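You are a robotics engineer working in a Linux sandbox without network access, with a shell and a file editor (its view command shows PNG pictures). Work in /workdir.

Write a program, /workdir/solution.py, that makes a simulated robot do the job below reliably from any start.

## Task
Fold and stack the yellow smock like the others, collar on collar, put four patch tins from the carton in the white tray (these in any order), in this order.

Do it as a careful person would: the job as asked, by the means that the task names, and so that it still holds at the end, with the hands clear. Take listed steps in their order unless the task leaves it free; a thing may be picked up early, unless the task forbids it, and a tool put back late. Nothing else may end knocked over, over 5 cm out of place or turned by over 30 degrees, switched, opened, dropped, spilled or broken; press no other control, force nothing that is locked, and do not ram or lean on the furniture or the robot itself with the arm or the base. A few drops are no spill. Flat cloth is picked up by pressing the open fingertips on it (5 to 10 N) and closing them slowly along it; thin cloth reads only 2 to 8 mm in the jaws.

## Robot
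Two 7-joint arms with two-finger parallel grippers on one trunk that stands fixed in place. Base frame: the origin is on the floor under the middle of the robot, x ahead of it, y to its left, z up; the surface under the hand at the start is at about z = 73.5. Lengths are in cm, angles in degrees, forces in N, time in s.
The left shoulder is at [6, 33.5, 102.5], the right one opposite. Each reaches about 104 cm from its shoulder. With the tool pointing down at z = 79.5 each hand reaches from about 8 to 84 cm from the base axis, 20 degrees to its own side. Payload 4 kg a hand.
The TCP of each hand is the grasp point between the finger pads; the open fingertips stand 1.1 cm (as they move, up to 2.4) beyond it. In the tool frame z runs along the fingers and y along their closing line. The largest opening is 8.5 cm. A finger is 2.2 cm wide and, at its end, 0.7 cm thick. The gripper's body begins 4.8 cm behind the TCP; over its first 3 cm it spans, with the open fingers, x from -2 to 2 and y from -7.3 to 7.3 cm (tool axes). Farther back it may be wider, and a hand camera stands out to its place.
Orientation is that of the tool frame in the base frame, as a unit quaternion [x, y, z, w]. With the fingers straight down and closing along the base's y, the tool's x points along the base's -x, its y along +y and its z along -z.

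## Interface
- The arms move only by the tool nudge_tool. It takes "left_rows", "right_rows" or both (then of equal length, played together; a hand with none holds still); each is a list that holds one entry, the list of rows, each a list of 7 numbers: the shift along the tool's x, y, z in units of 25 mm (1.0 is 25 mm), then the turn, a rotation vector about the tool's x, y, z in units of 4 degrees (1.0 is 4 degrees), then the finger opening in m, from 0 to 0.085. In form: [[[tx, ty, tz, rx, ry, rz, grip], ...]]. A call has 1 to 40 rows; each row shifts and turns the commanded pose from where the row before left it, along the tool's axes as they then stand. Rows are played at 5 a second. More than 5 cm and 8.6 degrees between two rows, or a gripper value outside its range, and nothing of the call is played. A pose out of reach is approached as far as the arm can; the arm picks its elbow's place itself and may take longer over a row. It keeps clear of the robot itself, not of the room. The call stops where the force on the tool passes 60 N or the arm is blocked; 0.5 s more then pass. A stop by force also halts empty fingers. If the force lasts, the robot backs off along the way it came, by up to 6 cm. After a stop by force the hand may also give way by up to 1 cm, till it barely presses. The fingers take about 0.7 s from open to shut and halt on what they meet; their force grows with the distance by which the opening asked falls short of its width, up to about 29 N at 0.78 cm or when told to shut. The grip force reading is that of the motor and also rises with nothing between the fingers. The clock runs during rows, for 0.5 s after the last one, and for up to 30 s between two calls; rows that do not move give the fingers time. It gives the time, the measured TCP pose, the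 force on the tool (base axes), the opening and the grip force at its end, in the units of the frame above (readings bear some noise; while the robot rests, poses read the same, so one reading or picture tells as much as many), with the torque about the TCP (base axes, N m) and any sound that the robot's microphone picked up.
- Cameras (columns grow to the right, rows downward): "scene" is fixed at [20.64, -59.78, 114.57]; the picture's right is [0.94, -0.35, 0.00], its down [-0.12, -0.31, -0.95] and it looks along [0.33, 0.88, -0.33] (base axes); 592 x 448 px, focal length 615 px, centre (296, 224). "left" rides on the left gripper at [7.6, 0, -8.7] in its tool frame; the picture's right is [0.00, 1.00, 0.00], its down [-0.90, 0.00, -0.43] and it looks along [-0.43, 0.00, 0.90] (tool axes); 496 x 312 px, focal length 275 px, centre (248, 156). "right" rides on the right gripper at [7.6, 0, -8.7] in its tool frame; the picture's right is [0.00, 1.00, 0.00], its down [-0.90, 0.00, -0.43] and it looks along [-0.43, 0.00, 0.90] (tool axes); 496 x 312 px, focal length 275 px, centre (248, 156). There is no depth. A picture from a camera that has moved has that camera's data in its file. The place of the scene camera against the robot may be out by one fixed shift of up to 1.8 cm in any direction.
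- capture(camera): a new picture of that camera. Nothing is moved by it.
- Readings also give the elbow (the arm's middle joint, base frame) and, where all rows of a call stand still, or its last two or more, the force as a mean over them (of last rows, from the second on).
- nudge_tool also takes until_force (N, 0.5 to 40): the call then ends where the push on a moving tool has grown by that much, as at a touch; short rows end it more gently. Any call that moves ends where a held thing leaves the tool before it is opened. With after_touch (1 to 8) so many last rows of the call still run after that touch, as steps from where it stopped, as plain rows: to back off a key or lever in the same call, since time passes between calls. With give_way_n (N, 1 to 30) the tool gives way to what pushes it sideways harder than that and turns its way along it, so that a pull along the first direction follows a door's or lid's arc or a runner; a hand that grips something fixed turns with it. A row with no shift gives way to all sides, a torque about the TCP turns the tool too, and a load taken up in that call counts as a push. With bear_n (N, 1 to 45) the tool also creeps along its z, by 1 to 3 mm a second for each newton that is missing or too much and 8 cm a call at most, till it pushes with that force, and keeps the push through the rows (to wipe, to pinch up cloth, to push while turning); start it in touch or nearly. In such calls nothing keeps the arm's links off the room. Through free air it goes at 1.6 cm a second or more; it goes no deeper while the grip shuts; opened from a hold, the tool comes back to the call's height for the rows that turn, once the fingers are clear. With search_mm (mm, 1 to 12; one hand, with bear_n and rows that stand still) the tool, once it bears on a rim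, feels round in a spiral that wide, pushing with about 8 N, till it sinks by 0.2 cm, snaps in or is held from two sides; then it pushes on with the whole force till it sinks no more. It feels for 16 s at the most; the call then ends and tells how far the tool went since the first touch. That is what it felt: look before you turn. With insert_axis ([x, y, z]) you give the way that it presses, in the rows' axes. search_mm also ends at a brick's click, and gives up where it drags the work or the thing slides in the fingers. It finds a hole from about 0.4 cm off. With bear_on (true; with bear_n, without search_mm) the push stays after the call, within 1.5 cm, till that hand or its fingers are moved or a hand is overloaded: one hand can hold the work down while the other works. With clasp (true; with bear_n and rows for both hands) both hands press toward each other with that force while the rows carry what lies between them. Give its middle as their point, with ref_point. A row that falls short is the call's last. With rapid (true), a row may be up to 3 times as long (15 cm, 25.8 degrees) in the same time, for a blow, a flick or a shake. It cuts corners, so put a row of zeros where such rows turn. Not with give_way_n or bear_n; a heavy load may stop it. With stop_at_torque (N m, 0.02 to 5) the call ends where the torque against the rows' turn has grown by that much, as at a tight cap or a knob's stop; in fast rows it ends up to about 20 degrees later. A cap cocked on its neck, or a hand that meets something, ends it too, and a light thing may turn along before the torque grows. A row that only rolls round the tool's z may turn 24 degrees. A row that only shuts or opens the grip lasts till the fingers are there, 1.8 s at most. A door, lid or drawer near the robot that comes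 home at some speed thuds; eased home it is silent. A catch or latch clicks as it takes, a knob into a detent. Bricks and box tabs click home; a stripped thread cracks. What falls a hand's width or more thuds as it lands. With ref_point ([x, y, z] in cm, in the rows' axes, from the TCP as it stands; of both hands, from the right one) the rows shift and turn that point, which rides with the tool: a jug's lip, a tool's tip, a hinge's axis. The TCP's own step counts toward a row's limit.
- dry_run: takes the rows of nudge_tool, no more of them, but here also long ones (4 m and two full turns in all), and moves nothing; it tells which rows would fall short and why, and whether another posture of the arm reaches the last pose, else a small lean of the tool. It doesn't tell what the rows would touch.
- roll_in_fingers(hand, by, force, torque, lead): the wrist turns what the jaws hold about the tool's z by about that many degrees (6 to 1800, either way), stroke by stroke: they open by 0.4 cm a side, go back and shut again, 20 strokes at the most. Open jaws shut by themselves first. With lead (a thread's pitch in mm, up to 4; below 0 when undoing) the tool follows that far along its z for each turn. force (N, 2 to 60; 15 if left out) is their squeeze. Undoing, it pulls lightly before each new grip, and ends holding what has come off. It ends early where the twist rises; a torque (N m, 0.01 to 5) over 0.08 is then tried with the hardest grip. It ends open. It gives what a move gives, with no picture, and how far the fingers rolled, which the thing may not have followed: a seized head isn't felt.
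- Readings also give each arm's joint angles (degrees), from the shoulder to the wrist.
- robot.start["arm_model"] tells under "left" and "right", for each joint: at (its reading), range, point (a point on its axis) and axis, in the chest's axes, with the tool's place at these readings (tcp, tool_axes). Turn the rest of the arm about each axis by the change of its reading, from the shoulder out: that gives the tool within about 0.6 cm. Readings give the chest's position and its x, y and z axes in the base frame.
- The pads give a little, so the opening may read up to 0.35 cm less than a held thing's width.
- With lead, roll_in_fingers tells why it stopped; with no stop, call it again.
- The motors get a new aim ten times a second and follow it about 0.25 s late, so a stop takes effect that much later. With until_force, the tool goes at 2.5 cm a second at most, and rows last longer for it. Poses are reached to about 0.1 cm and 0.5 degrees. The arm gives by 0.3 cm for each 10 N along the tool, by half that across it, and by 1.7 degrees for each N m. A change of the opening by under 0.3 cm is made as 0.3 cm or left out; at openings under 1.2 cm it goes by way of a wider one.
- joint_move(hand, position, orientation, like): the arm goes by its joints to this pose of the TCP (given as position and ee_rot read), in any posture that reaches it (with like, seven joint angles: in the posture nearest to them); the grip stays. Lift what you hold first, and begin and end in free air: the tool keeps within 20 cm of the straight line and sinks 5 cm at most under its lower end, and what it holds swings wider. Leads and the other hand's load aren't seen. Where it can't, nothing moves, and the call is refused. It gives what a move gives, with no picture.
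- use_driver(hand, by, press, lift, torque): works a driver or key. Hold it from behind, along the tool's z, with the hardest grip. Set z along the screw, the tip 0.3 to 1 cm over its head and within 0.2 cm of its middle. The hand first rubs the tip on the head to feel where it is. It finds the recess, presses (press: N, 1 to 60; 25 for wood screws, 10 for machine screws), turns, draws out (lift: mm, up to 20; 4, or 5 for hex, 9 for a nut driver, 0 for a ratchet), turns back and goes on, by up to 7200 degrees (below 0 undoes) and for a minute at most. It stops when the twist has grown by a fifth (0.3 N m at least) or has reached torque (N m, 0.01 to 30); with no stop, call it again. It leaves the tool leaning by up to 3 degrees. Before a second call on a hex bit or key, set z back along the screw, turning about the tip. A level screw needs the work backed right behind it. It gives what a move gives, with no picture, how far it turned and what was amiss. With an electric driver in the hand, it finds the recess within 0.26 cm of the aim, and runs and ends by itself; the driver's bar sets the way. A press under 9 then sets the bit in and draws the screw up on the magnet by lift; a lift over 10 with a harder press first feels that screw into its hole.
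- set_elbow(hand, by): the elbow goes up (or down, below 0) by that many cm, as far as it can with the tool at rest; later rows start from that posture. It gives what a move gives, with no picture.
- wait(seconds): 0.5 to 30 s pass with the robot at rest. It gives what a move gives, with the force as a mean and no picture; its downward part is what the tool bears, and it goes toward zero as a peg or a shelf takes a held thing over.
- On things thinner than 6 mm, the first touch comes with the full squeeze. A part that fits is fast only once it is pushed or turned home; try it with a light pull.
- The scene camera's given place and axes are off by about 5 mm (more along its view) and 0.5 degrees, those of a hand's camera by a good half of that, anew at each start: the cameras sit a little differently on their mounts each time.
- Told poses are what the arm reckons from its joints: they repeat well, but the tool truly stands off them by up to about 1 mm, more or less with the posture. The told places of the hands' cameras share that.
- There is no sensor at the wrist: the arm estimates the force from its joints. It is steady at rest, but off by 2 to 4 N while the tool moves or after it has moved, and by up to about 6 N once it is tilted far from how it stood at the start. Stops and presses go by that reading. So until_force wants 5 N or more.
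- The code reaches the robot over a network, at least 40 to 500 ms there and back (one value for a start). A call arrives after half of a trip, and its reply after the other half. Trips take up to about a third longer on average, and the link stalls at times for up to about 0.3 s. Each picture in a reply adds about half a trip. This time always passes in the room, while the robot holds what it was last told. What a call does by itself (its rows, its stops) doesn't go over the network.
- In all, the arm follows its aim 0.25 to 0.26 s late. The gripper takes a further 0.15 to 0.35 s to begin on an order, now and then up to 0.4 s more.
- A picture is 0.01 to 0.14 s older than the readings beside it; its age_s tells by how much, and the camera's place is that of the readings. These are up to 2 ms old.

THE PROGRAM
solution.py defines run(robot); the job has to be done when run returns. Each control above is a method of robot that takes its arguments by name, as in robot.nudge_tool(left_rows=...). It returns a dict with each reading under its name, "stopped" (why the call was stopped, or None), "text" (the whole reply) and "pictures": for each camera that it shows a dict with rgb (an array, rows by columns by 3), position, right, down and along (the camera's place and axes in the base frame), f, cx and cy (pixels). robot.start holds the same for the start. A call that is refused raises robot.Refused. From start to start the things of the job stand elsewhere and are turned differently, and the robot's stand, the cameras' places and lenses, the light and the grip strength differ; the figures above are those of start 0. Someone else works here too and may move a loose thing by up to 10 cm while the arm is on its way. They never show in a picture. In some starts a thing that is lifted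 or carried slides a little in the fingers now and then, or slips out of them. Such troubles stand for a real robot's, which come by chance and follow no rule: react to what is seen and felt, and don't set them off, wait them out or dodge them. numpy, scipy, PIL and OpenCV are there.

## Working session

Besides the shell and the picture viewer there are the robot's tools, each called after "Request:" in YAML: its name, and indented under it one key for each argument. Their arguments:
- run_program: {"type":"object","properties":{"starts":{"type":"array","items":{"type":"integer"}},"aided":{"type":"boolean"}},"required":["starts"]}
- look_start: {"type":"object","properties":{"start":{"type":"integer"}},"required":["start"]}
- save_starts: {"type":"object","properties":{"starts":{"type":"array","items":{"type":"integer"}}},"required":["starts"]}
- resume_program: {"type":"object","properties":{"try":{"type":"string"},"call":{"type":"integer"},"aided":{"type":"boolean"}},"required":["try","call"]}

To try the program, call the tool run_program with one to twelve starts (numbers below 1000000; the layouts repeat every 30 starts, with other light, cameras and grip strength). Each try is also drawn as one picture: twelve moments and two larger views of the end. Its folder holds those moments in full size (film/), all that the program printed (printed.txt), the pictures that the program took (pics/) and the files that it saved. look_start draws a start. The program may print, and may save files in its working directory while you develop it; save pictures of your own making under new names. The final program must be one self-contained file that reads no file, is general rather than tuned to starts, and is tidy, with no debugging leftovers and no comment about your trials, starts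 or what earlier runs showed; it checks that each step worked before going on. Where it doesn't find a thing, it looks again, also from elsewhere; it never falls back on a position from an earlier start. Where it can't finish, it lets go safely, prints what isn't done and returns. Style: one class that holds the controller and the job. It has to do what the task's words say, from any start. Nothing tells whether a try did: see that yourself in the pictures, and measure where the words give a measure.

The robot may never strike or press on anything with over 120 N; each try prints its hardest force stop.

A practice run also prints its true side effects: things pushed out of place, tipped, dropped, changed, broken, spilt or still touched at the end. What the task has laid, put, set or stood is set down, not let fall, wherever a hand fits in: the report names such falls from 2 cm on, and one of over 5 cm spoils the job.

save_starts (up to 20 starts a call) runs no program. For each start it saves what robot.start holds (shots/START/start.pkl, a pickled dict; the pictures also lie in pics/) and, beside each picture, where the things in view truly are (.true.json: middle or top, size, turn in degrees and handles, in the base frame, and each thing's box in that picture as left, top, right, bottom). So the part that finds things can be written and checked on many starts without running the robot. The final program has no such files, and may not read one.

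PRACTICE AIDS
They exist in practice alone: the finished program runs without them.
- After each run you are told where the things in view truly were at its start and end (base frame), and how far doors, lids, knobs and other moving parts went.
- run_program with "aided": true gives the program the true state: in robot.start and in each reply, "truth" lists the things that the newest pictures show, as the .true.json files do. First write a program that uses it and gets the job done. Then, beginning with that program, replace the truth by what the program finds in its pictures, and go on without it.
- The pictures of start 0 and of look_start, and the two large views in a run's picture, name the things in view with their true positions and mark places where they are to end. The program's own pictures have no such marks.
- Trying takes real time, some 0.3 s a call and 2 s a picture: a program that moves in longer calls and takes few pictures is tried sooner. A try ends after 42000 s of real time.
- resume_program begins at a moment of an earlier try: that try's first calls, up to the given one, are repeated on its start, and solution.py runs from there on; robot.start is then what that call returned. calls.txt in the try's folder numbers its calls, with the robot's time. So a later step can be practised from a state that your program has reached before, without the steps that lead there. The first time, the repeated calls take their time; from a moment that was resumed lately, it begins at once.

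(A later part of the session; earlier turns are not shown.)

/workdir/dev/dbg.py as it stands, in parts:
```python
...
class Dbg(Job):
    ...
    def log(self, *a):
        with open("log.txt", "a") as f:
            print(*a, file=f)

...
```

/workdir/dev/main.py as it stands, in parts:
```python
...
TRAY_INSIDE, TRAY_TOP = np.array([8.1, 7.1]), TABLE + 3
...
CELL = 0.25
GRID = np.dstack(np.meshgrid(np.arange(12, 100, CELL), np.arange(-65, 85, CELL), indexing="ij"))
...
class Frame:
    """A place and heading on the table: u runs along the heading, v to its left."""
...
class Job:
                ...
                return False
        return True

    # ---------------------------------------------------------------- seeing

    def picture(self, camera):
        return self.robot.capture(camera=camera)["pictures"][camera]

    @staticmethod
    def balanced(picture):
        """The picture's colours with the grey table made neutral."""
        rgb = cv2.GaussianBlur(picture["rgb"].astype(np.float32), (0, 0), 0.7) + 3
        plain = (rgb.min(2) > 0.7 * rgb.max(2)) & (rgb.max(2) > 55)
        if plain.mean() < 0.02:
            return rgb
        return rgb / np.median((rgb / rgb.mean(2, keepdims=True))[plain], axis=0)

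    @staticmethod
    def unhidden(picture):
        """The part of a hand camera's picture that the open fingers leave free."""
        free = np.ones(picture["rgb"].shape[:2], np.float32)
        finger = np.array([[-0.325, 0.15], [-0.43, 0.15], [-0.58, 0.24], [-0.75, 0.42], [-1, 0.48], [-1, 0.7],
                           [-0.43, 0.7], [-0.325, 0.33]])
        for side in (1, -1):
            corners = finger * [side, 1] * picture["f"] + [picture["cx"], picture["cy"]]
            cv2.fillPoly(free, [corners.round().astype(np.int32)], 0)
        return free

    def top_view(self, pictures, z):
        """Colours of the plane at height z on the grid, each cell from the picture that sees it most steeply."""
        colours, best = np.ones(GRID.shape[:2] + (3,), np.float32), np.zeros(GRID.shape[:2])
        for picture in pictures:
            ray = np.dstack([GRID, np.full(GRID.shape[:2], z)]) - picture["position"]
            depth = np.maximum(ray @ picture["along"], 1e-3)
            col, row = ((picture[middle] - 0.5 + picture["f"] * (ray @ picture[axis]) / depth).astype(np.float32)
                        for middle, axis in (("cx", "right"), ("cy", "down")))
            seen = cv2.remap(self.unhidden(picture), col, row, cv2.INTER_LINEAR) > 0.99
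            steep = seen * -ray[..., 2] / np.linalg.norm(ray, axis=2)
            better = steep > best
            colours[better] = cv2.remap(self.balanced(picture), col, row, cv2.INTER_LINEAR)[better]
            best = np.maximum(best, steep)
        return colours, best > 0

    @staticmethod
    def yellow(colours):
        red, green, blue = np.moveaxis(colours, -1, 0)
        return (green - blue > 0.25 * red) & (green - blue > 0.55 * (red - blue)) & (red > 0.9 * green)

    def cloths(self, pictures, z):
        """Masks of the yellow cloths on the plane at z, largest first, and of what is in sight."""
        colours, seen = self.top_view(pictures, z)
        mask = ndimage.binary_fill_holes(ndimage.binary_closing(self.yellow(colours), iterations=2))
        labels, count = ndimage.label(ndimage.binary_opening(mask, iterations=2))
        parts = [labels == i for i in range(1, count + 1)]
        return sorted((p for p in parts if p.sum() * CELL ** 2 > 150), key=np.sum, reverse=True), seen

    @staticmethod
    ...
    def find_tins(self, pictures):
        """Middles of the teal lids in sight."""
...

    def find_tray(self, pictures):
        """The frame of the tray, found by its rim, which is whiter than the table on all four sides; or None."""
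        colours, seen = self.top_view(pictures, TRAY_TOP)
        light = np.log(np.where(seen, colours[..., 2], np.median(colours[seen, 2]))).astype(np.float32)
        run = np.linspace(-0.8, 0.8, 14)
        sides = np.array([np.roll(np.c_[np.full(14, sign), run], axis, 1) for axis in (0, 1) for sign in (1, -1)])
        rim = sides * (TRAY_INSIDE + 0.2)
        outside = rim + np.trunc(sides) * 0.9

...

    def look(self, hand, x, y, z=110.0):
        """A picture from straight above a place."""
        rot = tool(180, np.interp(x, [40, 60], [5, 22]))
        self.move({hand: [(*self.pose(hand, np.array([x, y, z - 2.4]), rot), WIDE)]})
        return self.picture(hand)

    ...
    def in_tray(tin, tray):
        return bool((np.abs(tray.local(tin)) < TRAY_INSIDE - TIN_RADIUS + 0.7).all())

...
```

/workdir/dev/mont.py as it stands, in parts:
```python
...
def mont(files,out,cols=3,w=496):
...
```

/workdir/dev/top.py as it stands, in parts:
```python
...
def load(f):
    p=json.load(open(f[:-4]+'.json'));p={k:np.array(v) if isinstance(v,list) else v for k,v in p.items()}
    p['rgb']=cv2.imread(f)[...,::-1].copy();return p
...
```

```bash
cd /workdir; grep -H NOTE runs/010_*/log.txt | grep -v "tray" | sed 's/runs\/010_//; s/\/log.txt:NOTE//' | cut -c1-260; cat dev/fake.py; cat dev/t_fake.py
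```

```text
start1 pile [23.5 30. ] 0 [24.8 22.2] 79.8
start1 fold1 v 9.6 edge [9.3 9.1 9.1] shift [0.2 0. ] 0.6 fit 0.14
start1 f1 TRUE [[0.2, 2.3], [-0.0, -17.3], [38.3, -27.0], [36.0, -5.3], [48.1, -0.2]] top 75.7
start1 fold2 W 21.8 d 2.5 edges [[-11.3, 10.9], [-11.3, 11.0], [-11.2, 11.2]] shift [-0.   0.2] -0.9 fit 0.24
start1 f2 TRUE [[0.6, 5.5], [0.6, -5.7], [39.5, 2.7], [36.4, -1.3], [48.1, 0.4]] top 76.6
start1 held [0.72, 0.72]
start1 packet u -1.8 26.2 v [[-11.4, 11.5], [-12.5, 12.0], [-13.5, 12.7]] max -13.5 13.0
start1 end TRUE [[22.6, 8.4], [22.5, -7.0], [18.0, 0.5], [15.5, 0.1], [24.6, -0.0]] top 84.7
start12 pile [26.1 24.5] -8 [24.8 22.2] 80.4
start12 fold1 v 8.6 edge [8.8 8.7 8.5] shift [ 0.4 -0.3] 1.3 fit 0.14
start12 f1 TRUE [[0.1, 0.5], [0.1, -17.8], [38.3, -27.4], [37.4, -8.8], [48.1, -0.2]] top 75.7
start12 fold2 W 21.8 d 3.5 edges [[-10.6, 11.2], [-10.6, 11.3], [-10.9, 11.1]] shift [-0.1  0. ] -0.1 fit 0.21
start12 f2 TRUE [[0.8, 4.9], [0.8, -4.4], [39.4, 3.9], [38.1, -3.8], [48.3, -0.2]] top 76.3
start12 held [0.7, 0.7]
start12 packet u -2.3 25.7 v [[-11.2, 11.9], [-11.2, 12.3], [-11.2, 12.9]] max -11.3 13.0
start12 end TRUE [[21.0, 4.5], [21.2, -5.5], [15.8, 3.4], [16.1, -1.8], [23.8, 0.3]] top 84.6
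start13 pile [26.5 35.9] 0 [24.8 22. ] 80.2
start13 fold1 v 8.9 edge [9.1 8.9 8.9] shift [-0. -0.] 0.1 fit 0.12
start13 f1 TRUE [[0.1, 1.6], [0.1, -17.8], [38.5, -27.5], [36.4, -6.0], [48.1, -0.6]] top 75.7
start13 fold2 W 22.4 d 3.5 edges [[-10.0, 12.5], [-10.3, 12.2], [-10.8, 11.7]] shift [ 0.1 -1. ] 0.5 fit 0.32
start13 f2 TRUE [[0.7, 6.9], [0.5, -3.9], [39.3, 4.2], [36.4, -0.7], [48.0, -0.0]] top 76.4
start13 held [0.84, 0.76]
start13 packet u -1.8 25.5 v [[-11.6, 11.6], [-12.1, 11.9], [-12.6, 12.4]] max -12.9 12.4
start13 end TRUE [[23.1, 7.4], [21.9, -7.4], [17.5, 1.4], [13.8, -1.5], [24.2, -0.4]] top 84.2
start16 pile [25.5 37.1] 5 [24.9 22.2] 79.8
start16 fold1 v 9.8 edge [9.5 9.4 9.2] shift [ 0.6 -0.5] 1.8 fit 0.16
start16 f1 TRUE [[0.7, 2.3], [0.4, -17.5], [38.5, -27.1], [34.8, 0.4], [48.5, -0.1]] top 76.5
start16 fold2 W 21.2 d 1.5 edges [[-12.3, 9.6], [-11.7, 10.3], [-11.0, 10.7]] shift [0.4 2.1] -3.0 fit 0.5
start16 f2 TRUE [[1.5, 2.5], [1.7, -5.9], [38.0, 3.8], [34.8, 3.0], [48.1, 0.3]] top 77.3
start16 held [0.81, 0.65]
start16 packet u -1.2 26.3 v [[-11.3, 11.3], [-12.2, 12.3], [-13.1, 13.7]] max -13.2 14.0
start16 end TRUE [[21.7, 6.6], [20.8, -4.6], [17.6, 0.6], [20.0, 1.1], [25.0, -0.3]] top 85.3
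start2 pile [24.6 36.9] 4 [24.7 22.2] 80.7
start2 fold1 v 9.6 edge [ 9.4 10.   9.2] shift [ 0.4 -0.5] 1.9 fit 0.18
start2 f1 TRUE [[0.6, 2.1], [0.0, -17.8], [37.7, -27.3], [33.1, 2.0], [48.1, -0.5]] top 76.1
start2 fold2 W 21.8 d 1.7 edges [[-9.4, 12.3], [-9.5, 12.6], [-10.3, 11.6]] shift [-0.3 -1.7] 1.7 fit 0.12
start2 f2 TRUE [[1.0, 6.7], [0.7, -3.3], [39.4, 4.4], [33.3, 5.8], [48.1, -0.0]] top 76.4
start2 held [0.76, 0.68]
start2 packet u -1.6 26.2 v [[-11.4, 12.5], [-13.0, 12.2], [-14.2, 13.3]] max -14.4 13.3
start2 end TRUE [[21.3, 7.0], [21.6, -5.7], [18.9, -0.3], [17.1, 2.6], [24.1, -1.5]] top 85.2
start20 pile [25.7 44.4] -9 [24.8 22.2] 80.6
start20 fold1 v 8.8 edge [8.7 8.5 8.5] shift [0.2 0.1] 0.2 fit 0.13
start20 f1 TRUE [[0.3, 0.5], [0.0, -17.7], [38.3, -27.4], [35.7, -5.5], [48.0, -0.3]] top 75.7
start20 fold2 W 21.2 d 3.1 edges [[-10.8, 10.5], [-10.7, 10.5], [-10.9, 10.7]] shift [0.1 0.3] -0.2 fit 0.31
start20 f2 TRUE [[0.5, 4.2], [0.6, -5.1], [39.8, 2.5], [36.3, -1.4], [47.9, -0.1]] top 76.6
start20 held [0.64, 0.72]
start20 packet u -2.7 25.2 v [[-11.5, 10.9], [-12.4, 11.6], [-12.7, 12.4]] max -12.8 12.6
start20 end TRUE [[21.8, 7.5], [21.7, -4.6], [17.9, -0.2], [14.1, 1.2], [23.7, -0.5]] top 84.6
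start22 pile [26.5 29.7] 8 [24.9 22.3] 80.4
start22 fold1 v 8.9 edge [8.7 8.5 8.9] shift [ 0.2 -0.3] 0.3 fit 0.13
start22 f1 TRUE [[-0.4, 17.7], [0.9, -0.8], [39.5, 7.9], [37.6, 26.9], [47.7, 0.3]] top 75.9
start22 fold2 W 22.4 d 4.0 edges [[-10.8, 11.4], [-11.7, 11.1], [-12.1, 11.2]] shift [ 0.1 -0.1] 1.1 fit 0.2
start22 f2 TRUE [[0.2, 6.7], [1.4, -4.7], [40.1, 1.6], [36.9, -2.5], [47.9, -0.2]] top 76.5
start22 held [0.72, 0.72]
start22 packet u -2.2 25.4 v [[-12.4, 11.3], [-12.9, 12.0], [-13.5, 12.8]] max -13.6 13.0
start22 end TRUE [[21.9, 9.4], [21.7, -8.2], [17.2, 0.2], [14.1, -0.8], [23.6, 0.4]] top 84.6
start24 pile [30.  41.7] -5 [24.7 22.2] 80.4
start24 fold1 v 8.6 edge [ -2.6   1.3 -14.5] shift [ 34.6 -15.8] 56.9 fit 7.12
start24 f1 TRUE [[8.7, 47.5], [-6.3, 37.1], [22.7, 10.2], [36.5, 20.4], [19.5, -2.7]] top 76.0
start3 pile [26.2 25.6] 1 [24.7 22.2] 80.0
start3 fold1 v 9.1 edge [9.  8.5 8.7] shift [ 0.7 -0.3] -0.2 fit 0.19
start3 f1 TRUE [[-0.5, 17.9], [0.1, -1.8], [38.6, 8.2], [37.1, 27.2], [47.4, 0.9]] top 75.7
start3 fold2 W 21.8 d 3.3 edges [[-10.4, 11.1], [-10.9, 11.1], [-11.4, 10.8]] shift [-0.2 -0.3] 1.1 fit 0.22
start3 f2 TRUE [[0.2, 5.6], [0.5, -4.3], [39.2, 3.5], [36.8, -3.8], [47.6, 0.1]] top 76.0
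start3 held [0.77, 0.83]
start3 packet u -1.3 25.4 v [[-11.5, 12.0], [-12.9, 12.3], [-14.3, 12.7]] max -14.3 12.8
start3 end TRUE [[22.7, 6.5], [21.9, -6.7], [18.3, -1.2], [15.6, -1.3], [23.5, -0.4]] top 84.8
start8 pile [26.8 24.7] 10 [24.2 21.8] 80.5
start8 fold1 v 9.6 edge [ -2.3   5.5 -14.4] shift [ 29.6 -17.6] 44.3 fit 7.74
start8 f1 TRUE [[-1.6, 34.4], [-7.9, 30.5], [21.9, 10.1], [36.0, 25.6], [26.5, -1.2]] top 77.0
# kinematic stand-in: follows rows exactly, tracks joints by IK, reports misses
import sys;sys.path[:0]=['/workdir','/workdir/dev']
import pickle,numpy as np
from scipy.spatial.transform import Rotation as Rot
from kin import Arm
class Fake:
    def __init__(s,n):
        s.start=pickle.load(open(f'/workdir/shots/{n}/start.pkl','rb')); s.st=dict(s.start); s.st.update(stopped=None,text='')
        s.arm={h:Arm(s.start['arm_model'][h],np.array(s.start['chest position'])) for h in('left','right')}
        s.notes=[];s.rows=0;s.minclear=99;s.tag=''
    def put(s,h,p,R,q=None):
        q,e=s.arm[h].ik(p,R,s.st[h+'_joint angles'] if q is None else q,margin=1)
        if e>0.3: s.notes.append((s.tag,h,np.round(p).tolist(),round(e,1),np.round(q).astype(int).tolist()))
        s.st[h+'_position']=list(p);s.st[h+'_ee_rot']=R.as_quat().tolist();s.st[h+'_joint angles']=q.tolist()
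    def joint_move(s,hand,position,orientation,like):
        s.put(hand,np.array(position),Rot.from_quat(orientation),like);return dict(s.st)
    def nudge_tool(s,left_rows=None,right_rows=None,**k):
        n=len((left_rows or right_rows)[0]);s.rows+=n
        for i in range(n):
            for h,r in(('left',left_rows),('right',right_rows)):
                if r:
                    w=np.array(r[0][i]);R=Rot.from_quat(s.st[h+'_ee_rot'])
                    s.put(h,s.st[h+'_position']+R.apply(w[:3]*2.5),R*Rot.from_rotvec(np.radians(w[3:6]*4)))
        return dict(s.st)
    def capture(s,camera): return {'pictures':s.start['pictures']}
from fake import *
import solution as S,time
LAY=pickle.load(open('/workdir/dev/lay.pkl','rb'))
for n in map(int,sys.argv[1:]):
    r=Fake(n);j=S.Dbg(r);j.log=lambda*a:0;L=LAY[n]
    j.path,j.BITE,j.INSET,j.FORCE,j.LONGER=S.pathD,8,4.5,7,1.1
    j.jump("left",(42,36,112),S.tool(180,5));j.jump("right",(40,-12,110),S.tool(180,5))
    j.smock=S.Frame(L['hem'],L['ang']);j.body=np.array([[u,v] for u in(0,46.3) for v in np.arange(-13,13,.1)]);j.sleeve,j.hem,j.length=27.2,17.9,50.3
    a=L['pile']['yaw']+90;j.pile=S.Frame(L['pile']['centre'][:2]-S.unit(a)*12,a);j.pile_top=80.5;j.pile_size=np.array([24.6,22])
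    side,goal=1,None
    if abs(j.smock.angle)>90: side=-1;goal=S.Frame([25.5,max(-33,j.smock.world([25,0])[1]-20)+9.6],0)
    r.tag='f1';j.smock=j.fold_side(side,9.6,5,goal);j.look('left',42,30)
    r.tag='f2';j.smock=j.fold_side(-side,11,2);r.tag='st';j.stack(np.mgrid[0:50:.25,-11:11.1:.25].reshape(2,-1).T)
    out=[]
    if L['tray'] is not None and L['tins']:
        r.tag='tin';j.look("left",65,38,104);b=L['tray'];tray=S.Frame(b.mean(0),S.heading(b[2]-b[0]));tins=[np.array(t[:2]) for t in L['tins']]
        j.holds_tin=lambda:True
        for i in range(4):
            o=tins[:i]+tins[i+1:];j.find_tins=lambda p:[tins[i]];t=time.time();pl,yaw=j.free_place(tray,o);t=time.time()-t
            j.move_tin(tins[i],o,tray);tins[i]=pl;out.append((*tray.local(pl).round(1).tolist(),round(yaw),round(j.room(pl,yaw,5.6,o,tray),1)))
    print(n,r.rows,len(r.notes),r.notes[:1],r.notes[-1:],out,round(t,1))
```

View /workdir/view/m.png

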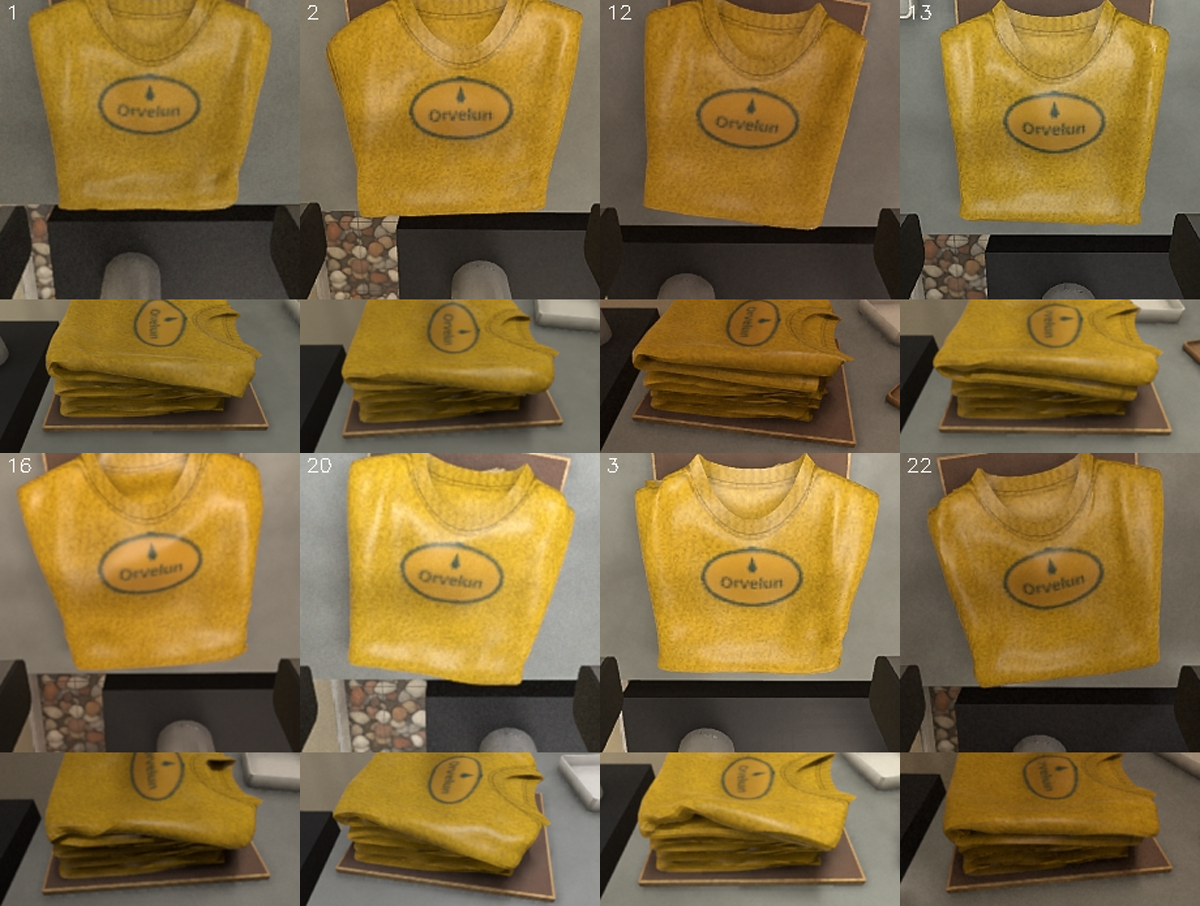

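```bash
cd /workdir; cat dev/mont.py; ls runs/010_start12/pics | grep png | tr '\n' ' '; echo; grep -v NOTE runs/010_start12/log.txt | cut -c1-30 | tr '\n' ' '; nproc
```

```text
import sys,cv2,numpy as np,os
def mont(files,out,cols=3,w=496):
    ims=[]
    for f in files:
        im=cv2.imread(f) if isinstance(f,str) else f
        im=cv2.resize(im,(w,int(im.shape[0]*w/im.shape[1])),interpolation=cv2.INTER_AREA if w<im.shape[1] else cv2.INTER_CUBIC)
        if isinstance(f,str): cv2.putText(im,os.path.basename(f)[:-4],(4,14),0,0.45,(255,255,255),1)
        ims.append(im)
    rows=[]
    for i in range(0,len(ims),cols):
        r=ims[i:i+cols];H=max(a.shape[0] for a in r)
        r=[np.pad(a,((0,H-a.shape[0]),(0,0),(0,0))) for a in r]+[np.zeros((H,w,3),np.uint8)]*(cols-len(r))
        rows.append(np.hstack(r))
    cv2.imwrite(out,np.vstack(rows))
if __name__=='__main__':
    mont(sys.argv[3:],'view/m.png',int(sys.argv[1]),int(sys.argv[2]))
000_left.png 000_right.png 000_scene.png 007_right.png 009_right.png 011_right.png 014_right.png 015_left.png 017_left.png 020_left.png 022_left.png 032_scene.png 040_right.png 042_right.png 052_scene.png 060_right.png 062_right.png 063_left.png 073_scene.png 079_left.png 081_right.png 082_scene.png 085_left.png 088_left.png 098_left.png 100_left.png 111_left.png 113_left.png 124_left.png 126_left.png 136_left.png 139_left.png 141_left.png 
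[1.3 +1.3s real 4] l[55.2, 29. jump left 8.2 [-8.9, 2.9, -3.9 jump right 9.8 [33.2, 8.6, -0. [20.1 +0.8s real 4] r[39.8, -1 [22.4 +2.3s real 6] r[59.2, -1 [24.1 +1.7s real 5] r[59.0, -2 [26.2 +2.1s real 5] r[39.8, -2 [28.3 +2.1s real 4] l[45.8, 30 [31.1 +2.8s real 9] l[45.7, 10 [33.5 +2.4s real 7] l[41.7, 19 jump right 5.3 [-8.0, 68.8, -8 jump left 3.1 [64.8, 34.9, -0. [43.9 +2.0s real 17] l[27.5, - [45.5 +1.6s real 59] l[27.5, - [48.5 +3.0s real 179] l[27.7,  [51.5 +3.0s real 170] l[27.5,  peek 51.5 {'name': 'yellow rai [56.0 +4.5s real 167] l[27.6,  [58.4 +2.4s real 67] l[27.4, - [60.7 +2.3s real 6] l[27.5, -4 [63.4 +2.7s real 6] l[42.0, 22 [64.3 +0.9s real 3] r[59.1, -1 [66.4 +2.1s real 4] r[39.8, -1 jump right 3.1 [-21.7, 66.9, - jump left 3.7 [69.0, 49.0, 0.1 [75.1 +1.9s real 17] l[28.0, - [76.8 +1.7s real 31] l[28.1, - [87.5 +10.7s real 352] l[28.2, [90.4 +2.9s real 68] l[27.7, - peek 90.4 {'name': 'yellow rai [94.4 +4.0s real 105] l[28.1,  [96.5 +2.1s real 41] l[28.1, - [98.0 +1.5s real 5] l[28.2, -3 [101.6 +3.6s real 10] l[41.8,  [102.5 +0.9s real 3] r[59.1, - [104.6 +2.1s real 6] r[39.9, - jump right 11.2 [8.7, 28.0, 16 jump left 6.1 [45.3, 42.3, 9.4 [123.2 +1.3s real 10] l[49.3,  [124.9 +1.7s real 57] l[49.2,  [128.4 +3.5s real 181] l[49.4, [133.9 +5.5s real 298] l[59.0, peek 133.9 {'name': 'yellow ra [138.2 +4.3s real 218] l[31.0, [140.9 +2.7s real 114] l[29.6, [143.6 +2.7s real 15] l[43.0,  [146.3 +2.7s real 8] l[41.7, 2 [149.1 +2.8s real 7] r[37.9, - [154.2 +5.1s real 11] r[38.0,  [156.4 +2.2s real 6] l[64.1, 3 [160.3 +3.9s real 9] l[70.6, 2 [161.8 +1.5s real 3] l[70.5, 2 [163.9 +2.1s real 6] l[70.4, 2 [166.1 +2.2s real 7] l[70.4, 2 [168.4 +2.3s real 7] l[66.8, 3 [170.7 +2.3s real 7] l[66.9, 3 [172.0 +1.3s real 5] l[66.8, 3 [174.1 +2.1s real 4] l[66.8, 3 [175.9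 +1.8s real 4] l[64.1, 3 [178.9 +3.0s real 6] l[63.9, 1 [181.0 +2.1s real 5] l[63.7, 1 [183.1 +2.1s real 6] l[63.9, 1 [185.3 +2.2s real 7] l[63.9, 1 [188.4 +3.1s real 9] l[74.5, 3 [190.6 +2.2s real 7] l[74.5, 3 [192.2 +1.6s real 5] l[74.4, 3 [193.5 +1.3s real 3] l[74.4, 3 [195.5 +2.0s real 5] l[64.1, 3 [199.3 +3.8s real 9] l[76.0, 1 [202.0 +2.7s real 7] l[76.1, 1 [204.2 +2.2s real 6] l[76.0, 1 [206.4 +2.2s real 8] l[76.0, 1 [209.9 +3.5s real 10] l[72.9,  [212.1 +2.2s real 6] l[72.8, 4 [213.6 +1.5s real 4] l[72.8, 4 [214.9 +1.3s real 3] l[72.8, 4 [217.2 +2.3s real 5] l[64.1, 3 [220.4 +3.2s real 6] l[69.6, 1 [222.4 +2.0s real 5] l[69.3, 1 [224.6 +2.2s real 6] l[69.4, 1 [226.6 +2.0s real 6] l[69.4, 1 [230.3 +3.7s real 12] l[67.4,  [232.5 +2.2s real 7] l[67.4, 4 [233.8 +1.3s real 4] l[67.4, 4 [235.1 +1.3s real 4] l[67.3, 4 [237.7 +2.6s real 5] l[64.1, 3 [241.7 +4.0s real 8] l[61.2, 5 [245.2 +3.5s real 9] l[65.1, 2 2
```

```bash
cd /workdir; python3 - <<'P'
import cv2,glob,sys
sys.path.insert(0,'dev')
from mont import mont
A=[]
for s in (12,13,1,3,20,22,2,16):
    f=sorted(glob.glob(f'runs/010_start{s}/pics/*_scene.png'))[-2]
    im=cv2.imread(f)[20:330,90:450].copy();cv2.putText(im,str(s),(4,14),0,.5,(255,255,255));A.append(im)
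mont(A,'view/m.png',4,360)
P
```

```text
(no output)
```

View /workdir/view/m.png

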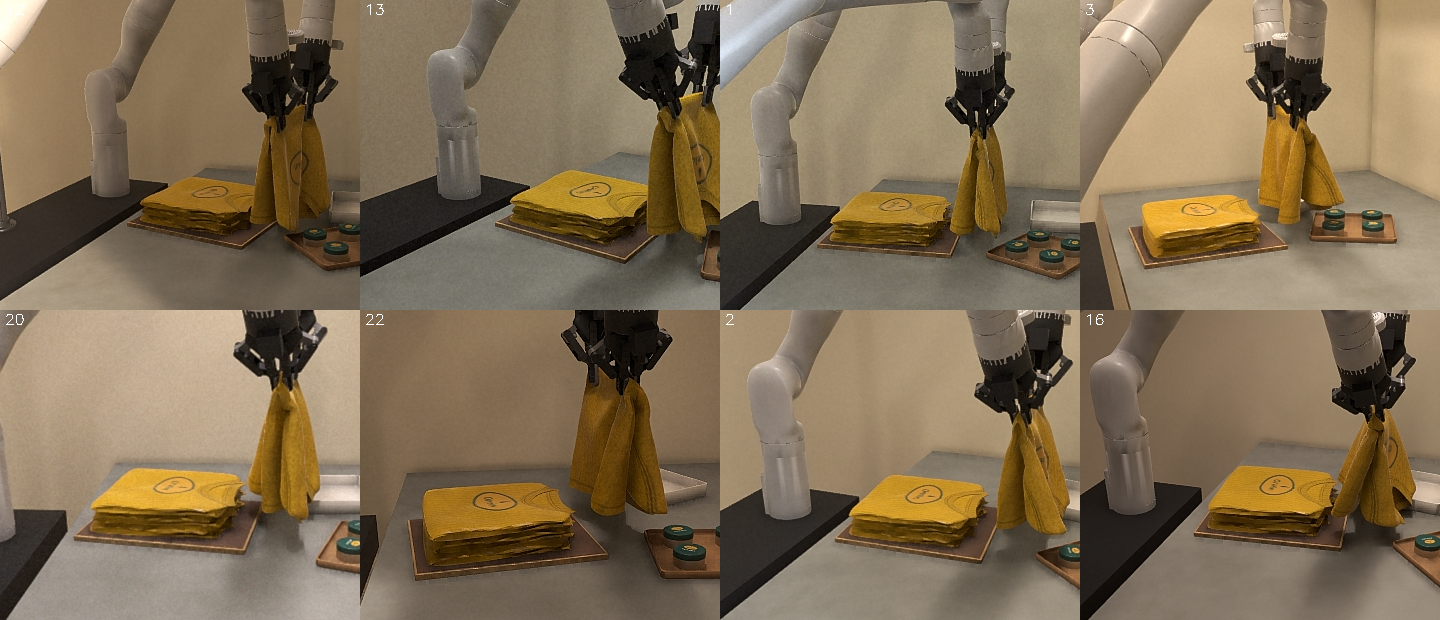

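```bash
cd /workdir; cat dev/top.py; python3 - <<'P'
import cv2,glob,sys
sys.path.insert(0,'dev')
from mont import mont
A=[]
for s,a in ((12,('022_left','079_left')),):
    for f in a:
        A.append(cv2.imread(f'runs/010_start{s}/pics/{f}.png')[0:270,100:400].copy())
A.append(cv2.imread('runs/010_start12/pics/081_right.png')[0:270,100:400].copy())
mont(A,'view/m.png',3,500)
P
```

```text
import json,cv2,numpy as np,sys
def load(f):
    p=json.load(open(f[:-4]+'.json'));p={k:np.array(v) if isinstance(v,list) else v for k,v in p.items()}
    p['rgb']=cv2.imread(f)[...,::-1].copy();return p
def top(p,z=74,box=(10,95,-60,70),s=8,grid=True):
    xs=np.arange(box[1],box[0],-1/s);ys=np.arange(box[3],box[2],-1/s)
    X,Y=np.meshgrid(xs,ys,indexing='ij');D=np.dstack([X,Y,0*X+z])-p['position']
    w=D@p['along'];w=np.where(w>1,w,1e-6)
    u=p['cx']+p['f']*(D@p['right'])/w-.5;v=p['cy']+p['f']*(D@p['down'])/w-.5
    im=cv2.remap(p['rgb'],u.astype('f4'),v.astype('f4'),cv2.INTER_CUBIC)[...,::-1].copy()
    if grid:
        for x in range(-100,150,10):
            for y in range(-100,100,10):
                cv2.drawMarker(im,(int((box[3]-y)*s),int((box[1]-x)*s)),(255,0,255),0,5)
            cv2.putText(im,str(x),(0,int((box[1]-x)*s)+4),0,.4,(255,255,255))
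        for y in range(-100,100,10):cv2.putText(im,str(y),(int((box[3]-y)*s)-8,12),0,.4,(255,255,255))
    return im
if __name__=='__main__':
    cv2.imwrite('view/m.png',np.hstack([top(load(f),float(sys.argv[1]),eval(sys.argv[2]),float(sys.argv[3])) for f in sys.argv[4:]]))
```

View /workdir/view/m.png

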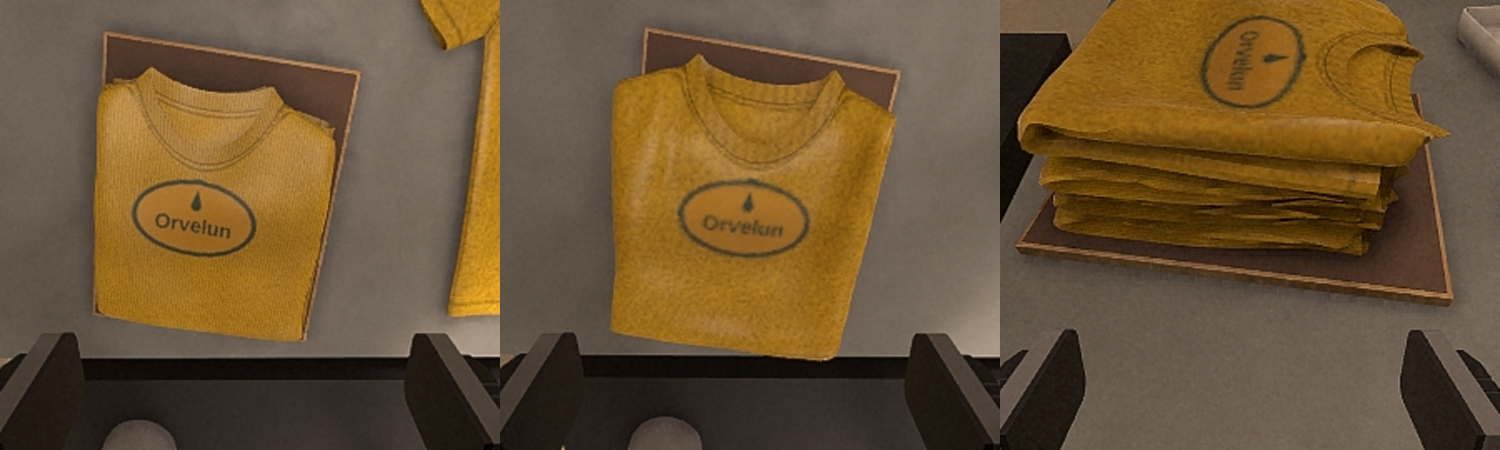

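```bash
cd /workdir; cp dev/main.py dev/main_010.py; cat dev/t_tins.py; python3 -c "
import json,glob
d=json.load(open(glob.glob('shots/12/pics/*scene.true.json')[0] if glob.glob('shots/12/pics/*scene.true.json') else glob.glob('shots/12/*scene*.true.json')[0]))
print(json.dumps(d)[:3000])"; grep -c . runs/010_start12/calls.txt; tail -5 runs/010_start12/calls.txt | cut -c1-200; ls runs/010_start12; cat runs/010_start12/printed.txt | head -20
```

```text
import sys,glob,time;sys.path[:0]=['/workdir','/workdir/dev']
import solution as S,pickle,numpy as np,cv2
from top import load
LAY=pickle.load(open('dev/lay.pkl','rb'))
for d in sorted(glob.glob('runs/00[89]_*')):
    s=int(d.split('start')[1])%30
    class R: start=pickle.load(open(f'shots/{s}/start.pkl','rb'))
    j=S.Job(R); pic=load(sorted(glob.glob(d+'/pics/*left.png'))[2])
    t=time.time();tins=j.find_tins([pic]);tr=j.find_tray([pic]);t=time.time()-t
    T=np.array(LAY[s]['tins'])[:,:2] if LAY[s]['tins'] else None
    e=[] if T is None else [min(np.linalg.norm(x-q) for x in tins).round(2) for q in T]
    b=LAY[s]['tray']
    print(d[5:],len(tins),max(e,default=0),tr and ((tr.origin-b.mean(0)).round(1) if b is not None else tr.origin.round(1)),tr and b is not None and round((tr.angle-S.heading(b[2]-b[0])+90)%180-90,1),round(t,1))
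{"time_s": 0.0, "things": [{"name": "yellow rain smock", "centre": [51.0, -22.0, 73.9], "corners": [[63.4, -49.1, 74.5], [63.3, 5.2, 74.5], [25.0, -3.9, 74.2], [25.1, -39.7, 74.7]], "top_z": 75.6, "own_corners": [[25.0, -3.9, 74.2], [25.1, -39.7, 74.7], [63.4, -49.1, 74.5], [63.3, 5.2, 74.5]], "lies_open": 1.0, "neck": [73.4, -21.9, 73.7], "box": [75, 270, 425, 427]}, {"name": "patch tin", "centre": [71.3, 22.2, 75.2], "size": [5.0, 5.0, 2.6], "yaw": 81.0, "tilt": 0, "foot_top_z": [73.9, 76.5], "box": [429, 243, 453, 262]}, {"name": "white tray", "top": [71.1, 40.5, 73.9], "size": [16.2, 14.2], "yaw": -82.0}, {"name": "patch tin", "centre": [76.9, 16.0, 75.2], "size": [5.0, 5.0, 2.6], "yaw": 35.0, "tilt": 0, "foot_top_z": [73.9, 76.5], "box": [450, 256, 476, 276]}, {"name": "patch tin", "centre": [70.3, 10.1, 75.2], "size": [5.0, 5.0, 2.6], "yaw": 12.0, "tilt": 0, "foot_top_z": [73.9, 76.5], "box": [413, 261, 439, 282]}, {"name": "patch tin", "centre": [64.7, 16.4, 75.2], "size": [5.0, 5.0, 2.6], "yaw": 58.0, "tilt": 0, "foot_top_z": [73.9, 76.5], "box": [393, 248, 417, 267]}, {"name": "folded rain smock", "centre": [38.0, 22.5, 79.6], "size": [22.9, 25.7, 2.0], "yaw": -98.0, "tilt": 0, "foot_top_z": [78.6, 80.6], "box": [230, 197, 359, 239]}, {"name": "folded rain smock", "centre": [38.8, 23.0, 77.5], "size": [22.9, 25.7, 2.0], "yaw": -98.0, "tilt": 0, "foot_top_z": [76.3, 78.8], "box": [231, 217, 359, 247]}, {"name": "folded rain smock", "centre": [37.7, 22.5, 75.6], "size": [22.9, 25.7, 2.0], "yaw": -99.0, "tilt": 0, "foot_top_z": [74.6, 76.6], "box": [230, 226, 358, 256]}, {"name": "brown work board", "centre": [38.2, 22.5, 74.0], "size": [25.0, 30.0, 1.1], "yaw": -98.0, "tilt": 0, "foot_top_z": [73.5, 74.6], "box": [217, 229, 378, 270]}, {"name": "order tray", "centre":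 [71.1, 40.5, 75.0], "size": [17.0, 15.0, 3.0], "yaw": -82.0, "tilt": 0, "foot_top_z": [73.5, 76.5], "box": [419, 211, 486, 247]}, {"name": "carton", "centre": [70.8, 16.2, 74.2], "size": [19.0, 18.0, 1.4], "yaw": 42.0, "tilt": 0, "foot_top_z": [73.5, 74.9], "box": [374, 245, 496, 291]}]}
115
111 237.9 s capture
112 241.7 s nudge_tool
113 241.9 s capture
114 245.2 s nudge_tool
115 245.4 s capture
calls.txt
film
film.png
log.txt
pics
printed.txt
solution.py
Traceback (most recent call last):
  File "solution.py", line 678, in run
    j.fill_tray()
    ~~~~~~~~~~~^^
  File "solution.py", line 579, in fill_tray
    raise Failure("no tray in sight")
<run_path>.Failure: no tray in sight
```

```bash
cd /workdir; python3 - <<'P'
import re
s=open('dev/main.py').read()
a=s.index("    def find_tray(self");b=s.index("    def look(self")
new='''    def rim_contrast(self, pictures):
        """A function that tells, for trays at given middles and one heading, how much each side outshines the table."""
        colours, seen = self.top_view(pictures, TRAY_TOP)
        light = np.log(np.where(seen, colours[..., 2], np.nan))
        run = np.linspace(-0.8, 0.8, 14)
        sides = np.array([np.roll(np.c_[np.full(14, sign), run], axis, 1) for axis in (0, 1) for sign in (1, -1)])
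        rim = sides * (TRAY_INSIDE + 0.2)

        def contrast(middles, angle):
            def level(points):
                cells = (middles[:, None, None] + points @ Frame([0, 0], angle).axes - GRID[0, 0]) / CELL
                return ndimage.map_coordinates(light, np.moveaxis(cells, -1, 0), order=1, cval=np.nan)

            return np.clip(level(rim) - level(rim + np.trunc(sides) * 0.9), -0.5, 0.5)

        return contrast

    def find_tray(self, pictures):
        """The frame of the tray, found by its rim, which is whiter than the table on all four sides; or None."""
        contrast = self.rim_contrast(pictures)

        def score(middles, angle):
            sides = np.nan_to_num(contrast(middles, angle)).mean(2)
            return (sides.min(1) + sides.mean(1)) / 2

        colours, seen = self.top_view(pictures, TRAY_TOP)
        light = np.log(np.where(seen, colours[..., 2], np.median(colours[seen, 2]))).astype(np.float32)
        whiteness = cv2.blur(np.maximum(light - cv2.blur(light, (121, 121)), 0), (61, 61))[::3, ::3]
        middles = GRID[::3, ::3].reshape(-1, 2)[np.argsort(-whiteness.ravel())[:2500]]
        scores = np.array([score(middles, angle) for angle in range(0, 180, 5)])
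        turn, index = np.unravel_index(scores.argmax(), scores.shape)
        near = middles[index] + np.mgrid[-1.5:1.6:0.25, -1.5:1.6:0.25].reshape(2, -1).T
        fits = []
        for angle in (5 * turn, 5 * turn + 90):
            first = np.r_[near[score(near, angle).argmax()], angle]
            fits.append(minimize(lambda fit: -score(fit[None, :2], fit[2])[0], first, method="Nelder-Mead",
                                 options={"initial_simplex": first + np.r_[[[0, 0, 0]], np.diag([0.4, 0.4, 3])]}))
        best = min(fits, key=lambda fit: fit.fun)
        self.score = best.fun
        return Frame(best.x[:2], best.x[2]) if best.fun < -0.25 else None

'''
open('dev/main.py','w').write(s[:a]+new+s[b:])
P
cat > dev/t_tray.py <<'P'
import sys,glob,time;sys.path[:0]=['/workdir/dev']
import main as S,pickle,numpy as np,cv2
from top import load
LAY=pickle.load(open('dev/lay.pkl','rb'))
for d in sorted(glob.glob(sys.argv[1])):
    s=int(d.split('start')[1])%30
    class R: start=pickle.load(open(f'shots/{s}/start.pkl','rb'))
    j=S.Job(R);out=[]
    for f in sorted(glob.glob(d+'/pics/*left.png')):
        pic=load(f)
        if not(abs(pic['position'][2]-114.6)<3 and pic['position'][0]>60 and pic['position'][1]<53):continue
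        tins=j.find_tins([pic]);t=time.time();tr=j.find_tray([pic]);t=time.time()-t;b=LAY[s]['tray']
        out.append((len(tins),round(-j.score,2),tr and (round(np.linalg.norm(tr.origin-b.mean(0)),1) if b is not None else '?'),tr and sum(j.in_tray(x,tr) for x in tins)))
    if out:print(d[5:],*out,round(t,1))
P
python3 dev/t_tray.py 'runs/010_*' 2>&1 | sed 's/np.float64//g'
```

```text
010_start1 (4, (0.45), (0.4), 0) (4, (0.47), (0.4), 1) (4, (0.46), (0.4), 2) (4, (0.45), (0.4), 3) (4, (0.14), None, None) 0.8
010_start12 (4, (0.43), (0.0), 0) (4, (0.43), (0.0), 1) (4, (0.42), (0.1), 2) (4, (0.44), (0.0), 3) (4, (0.12), None, None) 1.2
010_start13 (4, (0.17), None, None) (4, (0.27), (0.4), 1) (4, (0.27), (0.4), 2) (4, (0.25), None, None) (3, (0.12), None, None) 1.1
010_start16 (4, (0.28), (0.5), 0) (4, (0.31), (0.3), 1) (4, (0.31), (0.3), 2) (4, (0.31), (0.3), 3) (4, (0.12), None, None) 1.1
010_start2 (4, (0.31), '?', 0) (4, (0.3), '?', 1) (4, (0.27), '?', 2) (4, (0.25), None, None) (4, (0.12), None, None) 1.1
010_start20 (4, (0.41), (0.5), 0) (4, (0.39), (0.4), 1) (4, (0.13), None, None) (4, (0.13), None, None) (4, (0.12), None, None) 1.1
010_start22 (4, (0.49), (0.0), 0) (4, (0.46), (0.0), 1) (4, (0.44), (0.0), 2) (4, (0.46), (0.0), 3) (4, (0.08), None, None) 0.8
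010_start3 (4, (0.42), (0.3), 0) (4, (0.39), (0.3), 1) (4, (0.38), (0.3), 2) (4, (0.38), (0.3), 3) (4, (0.13), None, None) 0.7
```

```bash
cd /workdir; cat > /tmp/v.py <<'P'
import sys,glob,time;sys.path[:0]=['/workdir/dev']
import main as S,pickle,numpy as np,cv2
from top import load
from mont import mont
A=[]
for s,k in((13,0),(13,4),(20,2),(2,4),(12,4),(22,4)):
    class R: start=pickle.load(open(f'shots/{s}/start.pkl','rb'))
    j=S.Job(R)
    P=[p for p in map(load,sorted(glob.glob(f'runs/010_start{s}/pics/*left.png'))) if abs(p['position'][2]-114.6)<3 and p['position'][0]>60 and p['position'][1]<53]
    A.append(P[k]['rgb'][...,::-1].copy())
mont(A,'view/m.png',3,496)
P
python3 /tmp/v.py
```

```text
(no output)
```

View /workdir/view/m.png

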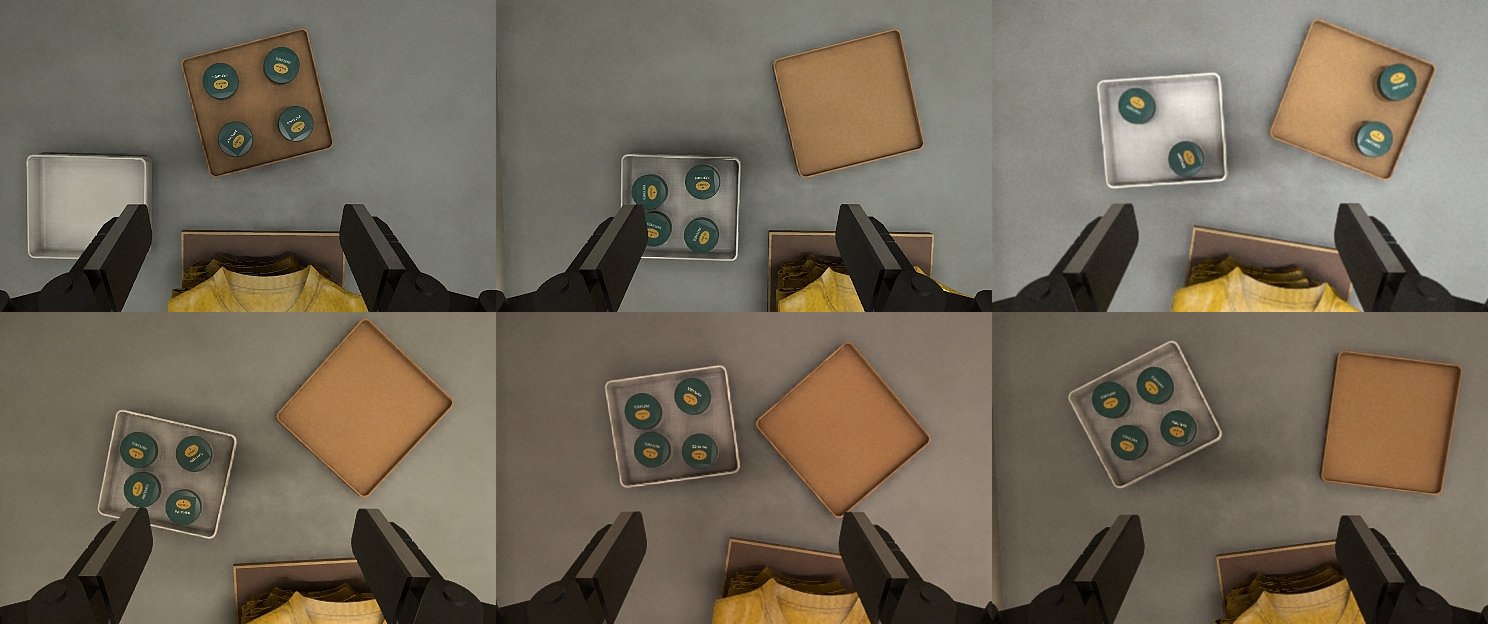

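```bash
cd /workdir; python3 - <<'P'
s=open('dev/main.py').read()
a=s.index("    def rim_contrast(self");b=s.index("    def look(self")
new='''    @staticmethod
    def rim_contrast(light, middles, angle, slack=0):
        """For trays at these middles, how much each side's rim outshines the table; nan where it is out of sight."""
        run = np.linspace(-0.8, 0.8, 12)
        sides = np.array([np.roll(np.c_[np.full(12, sign), run], axis, 1) for axis in (0, 1) for sign in (1, -1)])
        rim = sides * (TRAY_INSIDE + 0.2)

        def level(image, points):
            cells = (middles[:, None, None] + points @ Frame([0, 0], angle).axes - GRID[0, 0]) / CELL
            return ndimage.map_coordinates(image, np.moveaxis(cells, -1, 0), order=1, cval=np.nan)

        widened = cv2.dilate(light, np.ones((2 * slack + 1,) * 2)) if slack else light
        steps = np.clip(level(widened, rim) - level(light, rim + np.trunc(sides) * (0.9 + slack * CELL)), -0.5, 0.5)
        count = np.isfinite(steps).sum(2)
        return np.nansum(steps, 2) / np.where(count > 4, count, np.nan)

    def lightness(self, pictures):
        """The logarithm of the blue at the height of the tray's rim; nan where it is out of sight."""
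        colours, seen = self.top_view(pictures, TRAY_TOP)
        return np.log(np.where(seen, colours[..., 2], np.nan))

    def find_tray(self, pictures):
        """The frame of the tray, found by its rim, which is whiter than the table on all four sides; or None."""
        light = self.lightness(pictures)

        def score(middles, angle, slack=0):
            sides = np.nan_to_num(self.rim_contrast(light, middles, angle, slack))
            return (sides.min(1) + sides.mean(1)) / 2

        middles = GRID[::3, ::3][np.isfinite(light[::3, ::3])]
        scores = np.array([score(middles, angle, 1) for angle in range(0, 180, 5)])
        fits = []
        for turn, index in zip(*np.unravel_index(np.argsort(-scores.ravel())[:6], scores.shape)):
            first = np.r_[middles[index], 5 * turn]
            fits.append(minimize(lambda fit: -score(fit[None, :2], fit[2])[0], first, method="Nelder-Mead",
                                 options={"initial_simplex": first + np.r_[[[0, 0, 0]], np.diag([0.3, 0.3, 2])]}))
        best = min(fits, key=lambda fit: fit.fun)
        self.score = best.fun
        return Frame(best.x[:2], best.x[2]) if best.fun < -0.2 else None

'''
open('dev/main.py','w').write(s[:a]+new+s[b:])
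P
python3 dev/t_tray.py 'runs/010_*' 2>&1 | sed 's/np.float64//g'
```

```text
010_start1 (4, (0.46), (0.4), 0) (4, (0.47), (0.4), 1) (4, (0.46), (0.4), 2) (4, (0.45), (0.4), 3) (4, (0.45), (0.4), 4) 1.2
010_start12 (4, (0.42), (0.0), 0) (4, (0.43), (0.0), 1) (4, (0.42), (0.1), 2) (4, (0.43), (0.1), 3) (4, (0.43), (0.1), 4) 1.6
010_start13 (4, (0.12), None, None) (4, (0.37), (0.4), 1) (4, (0.36), (0.4), 2) (4, (0.33), (0.4), 3) (3, (0.32), (0.5), 3) 1.2
010_start16 (4, (0.39), (0.4), 0) (4, (0.43), (0.3), 1) (4, (0.43), (0.3), 2) (4, (0.41), (0.3), 3) (4, (0.4), (0.3), 4) 1.3
010_start2 (4, (0.44), '?', 0) (4, (0.42), '?', 1) (4, (0.37), '?', 2) (4, (0.33), '?', 3) (4, (0.31), '?', 4) 1.3
010_start20 (4, (0.41), (0.5), 0) (4, (0.4), (0.4), 1) (4, (0.36), (0.4), 2) (4, (0.34), (0.4), 3) (4, (0.33), (0.4), 4) 1.1
010_start22 (4, (0.49), (0.0), 0) (4, (0.46), (0.1), 1) (4, (0.44), (0.1), 2) (4, (0.45), (0.0), 3) (4, (0.45), (0.0), 4) 1.2
010_start3 (4, (0.43), (0.3), 0) (4, (0.46), (0.4), 1) (4, (0.45), (0.3), 2) (4, (0.44), (0.3), 3) (4, (0.43), (0.3), 4) 1.1
```

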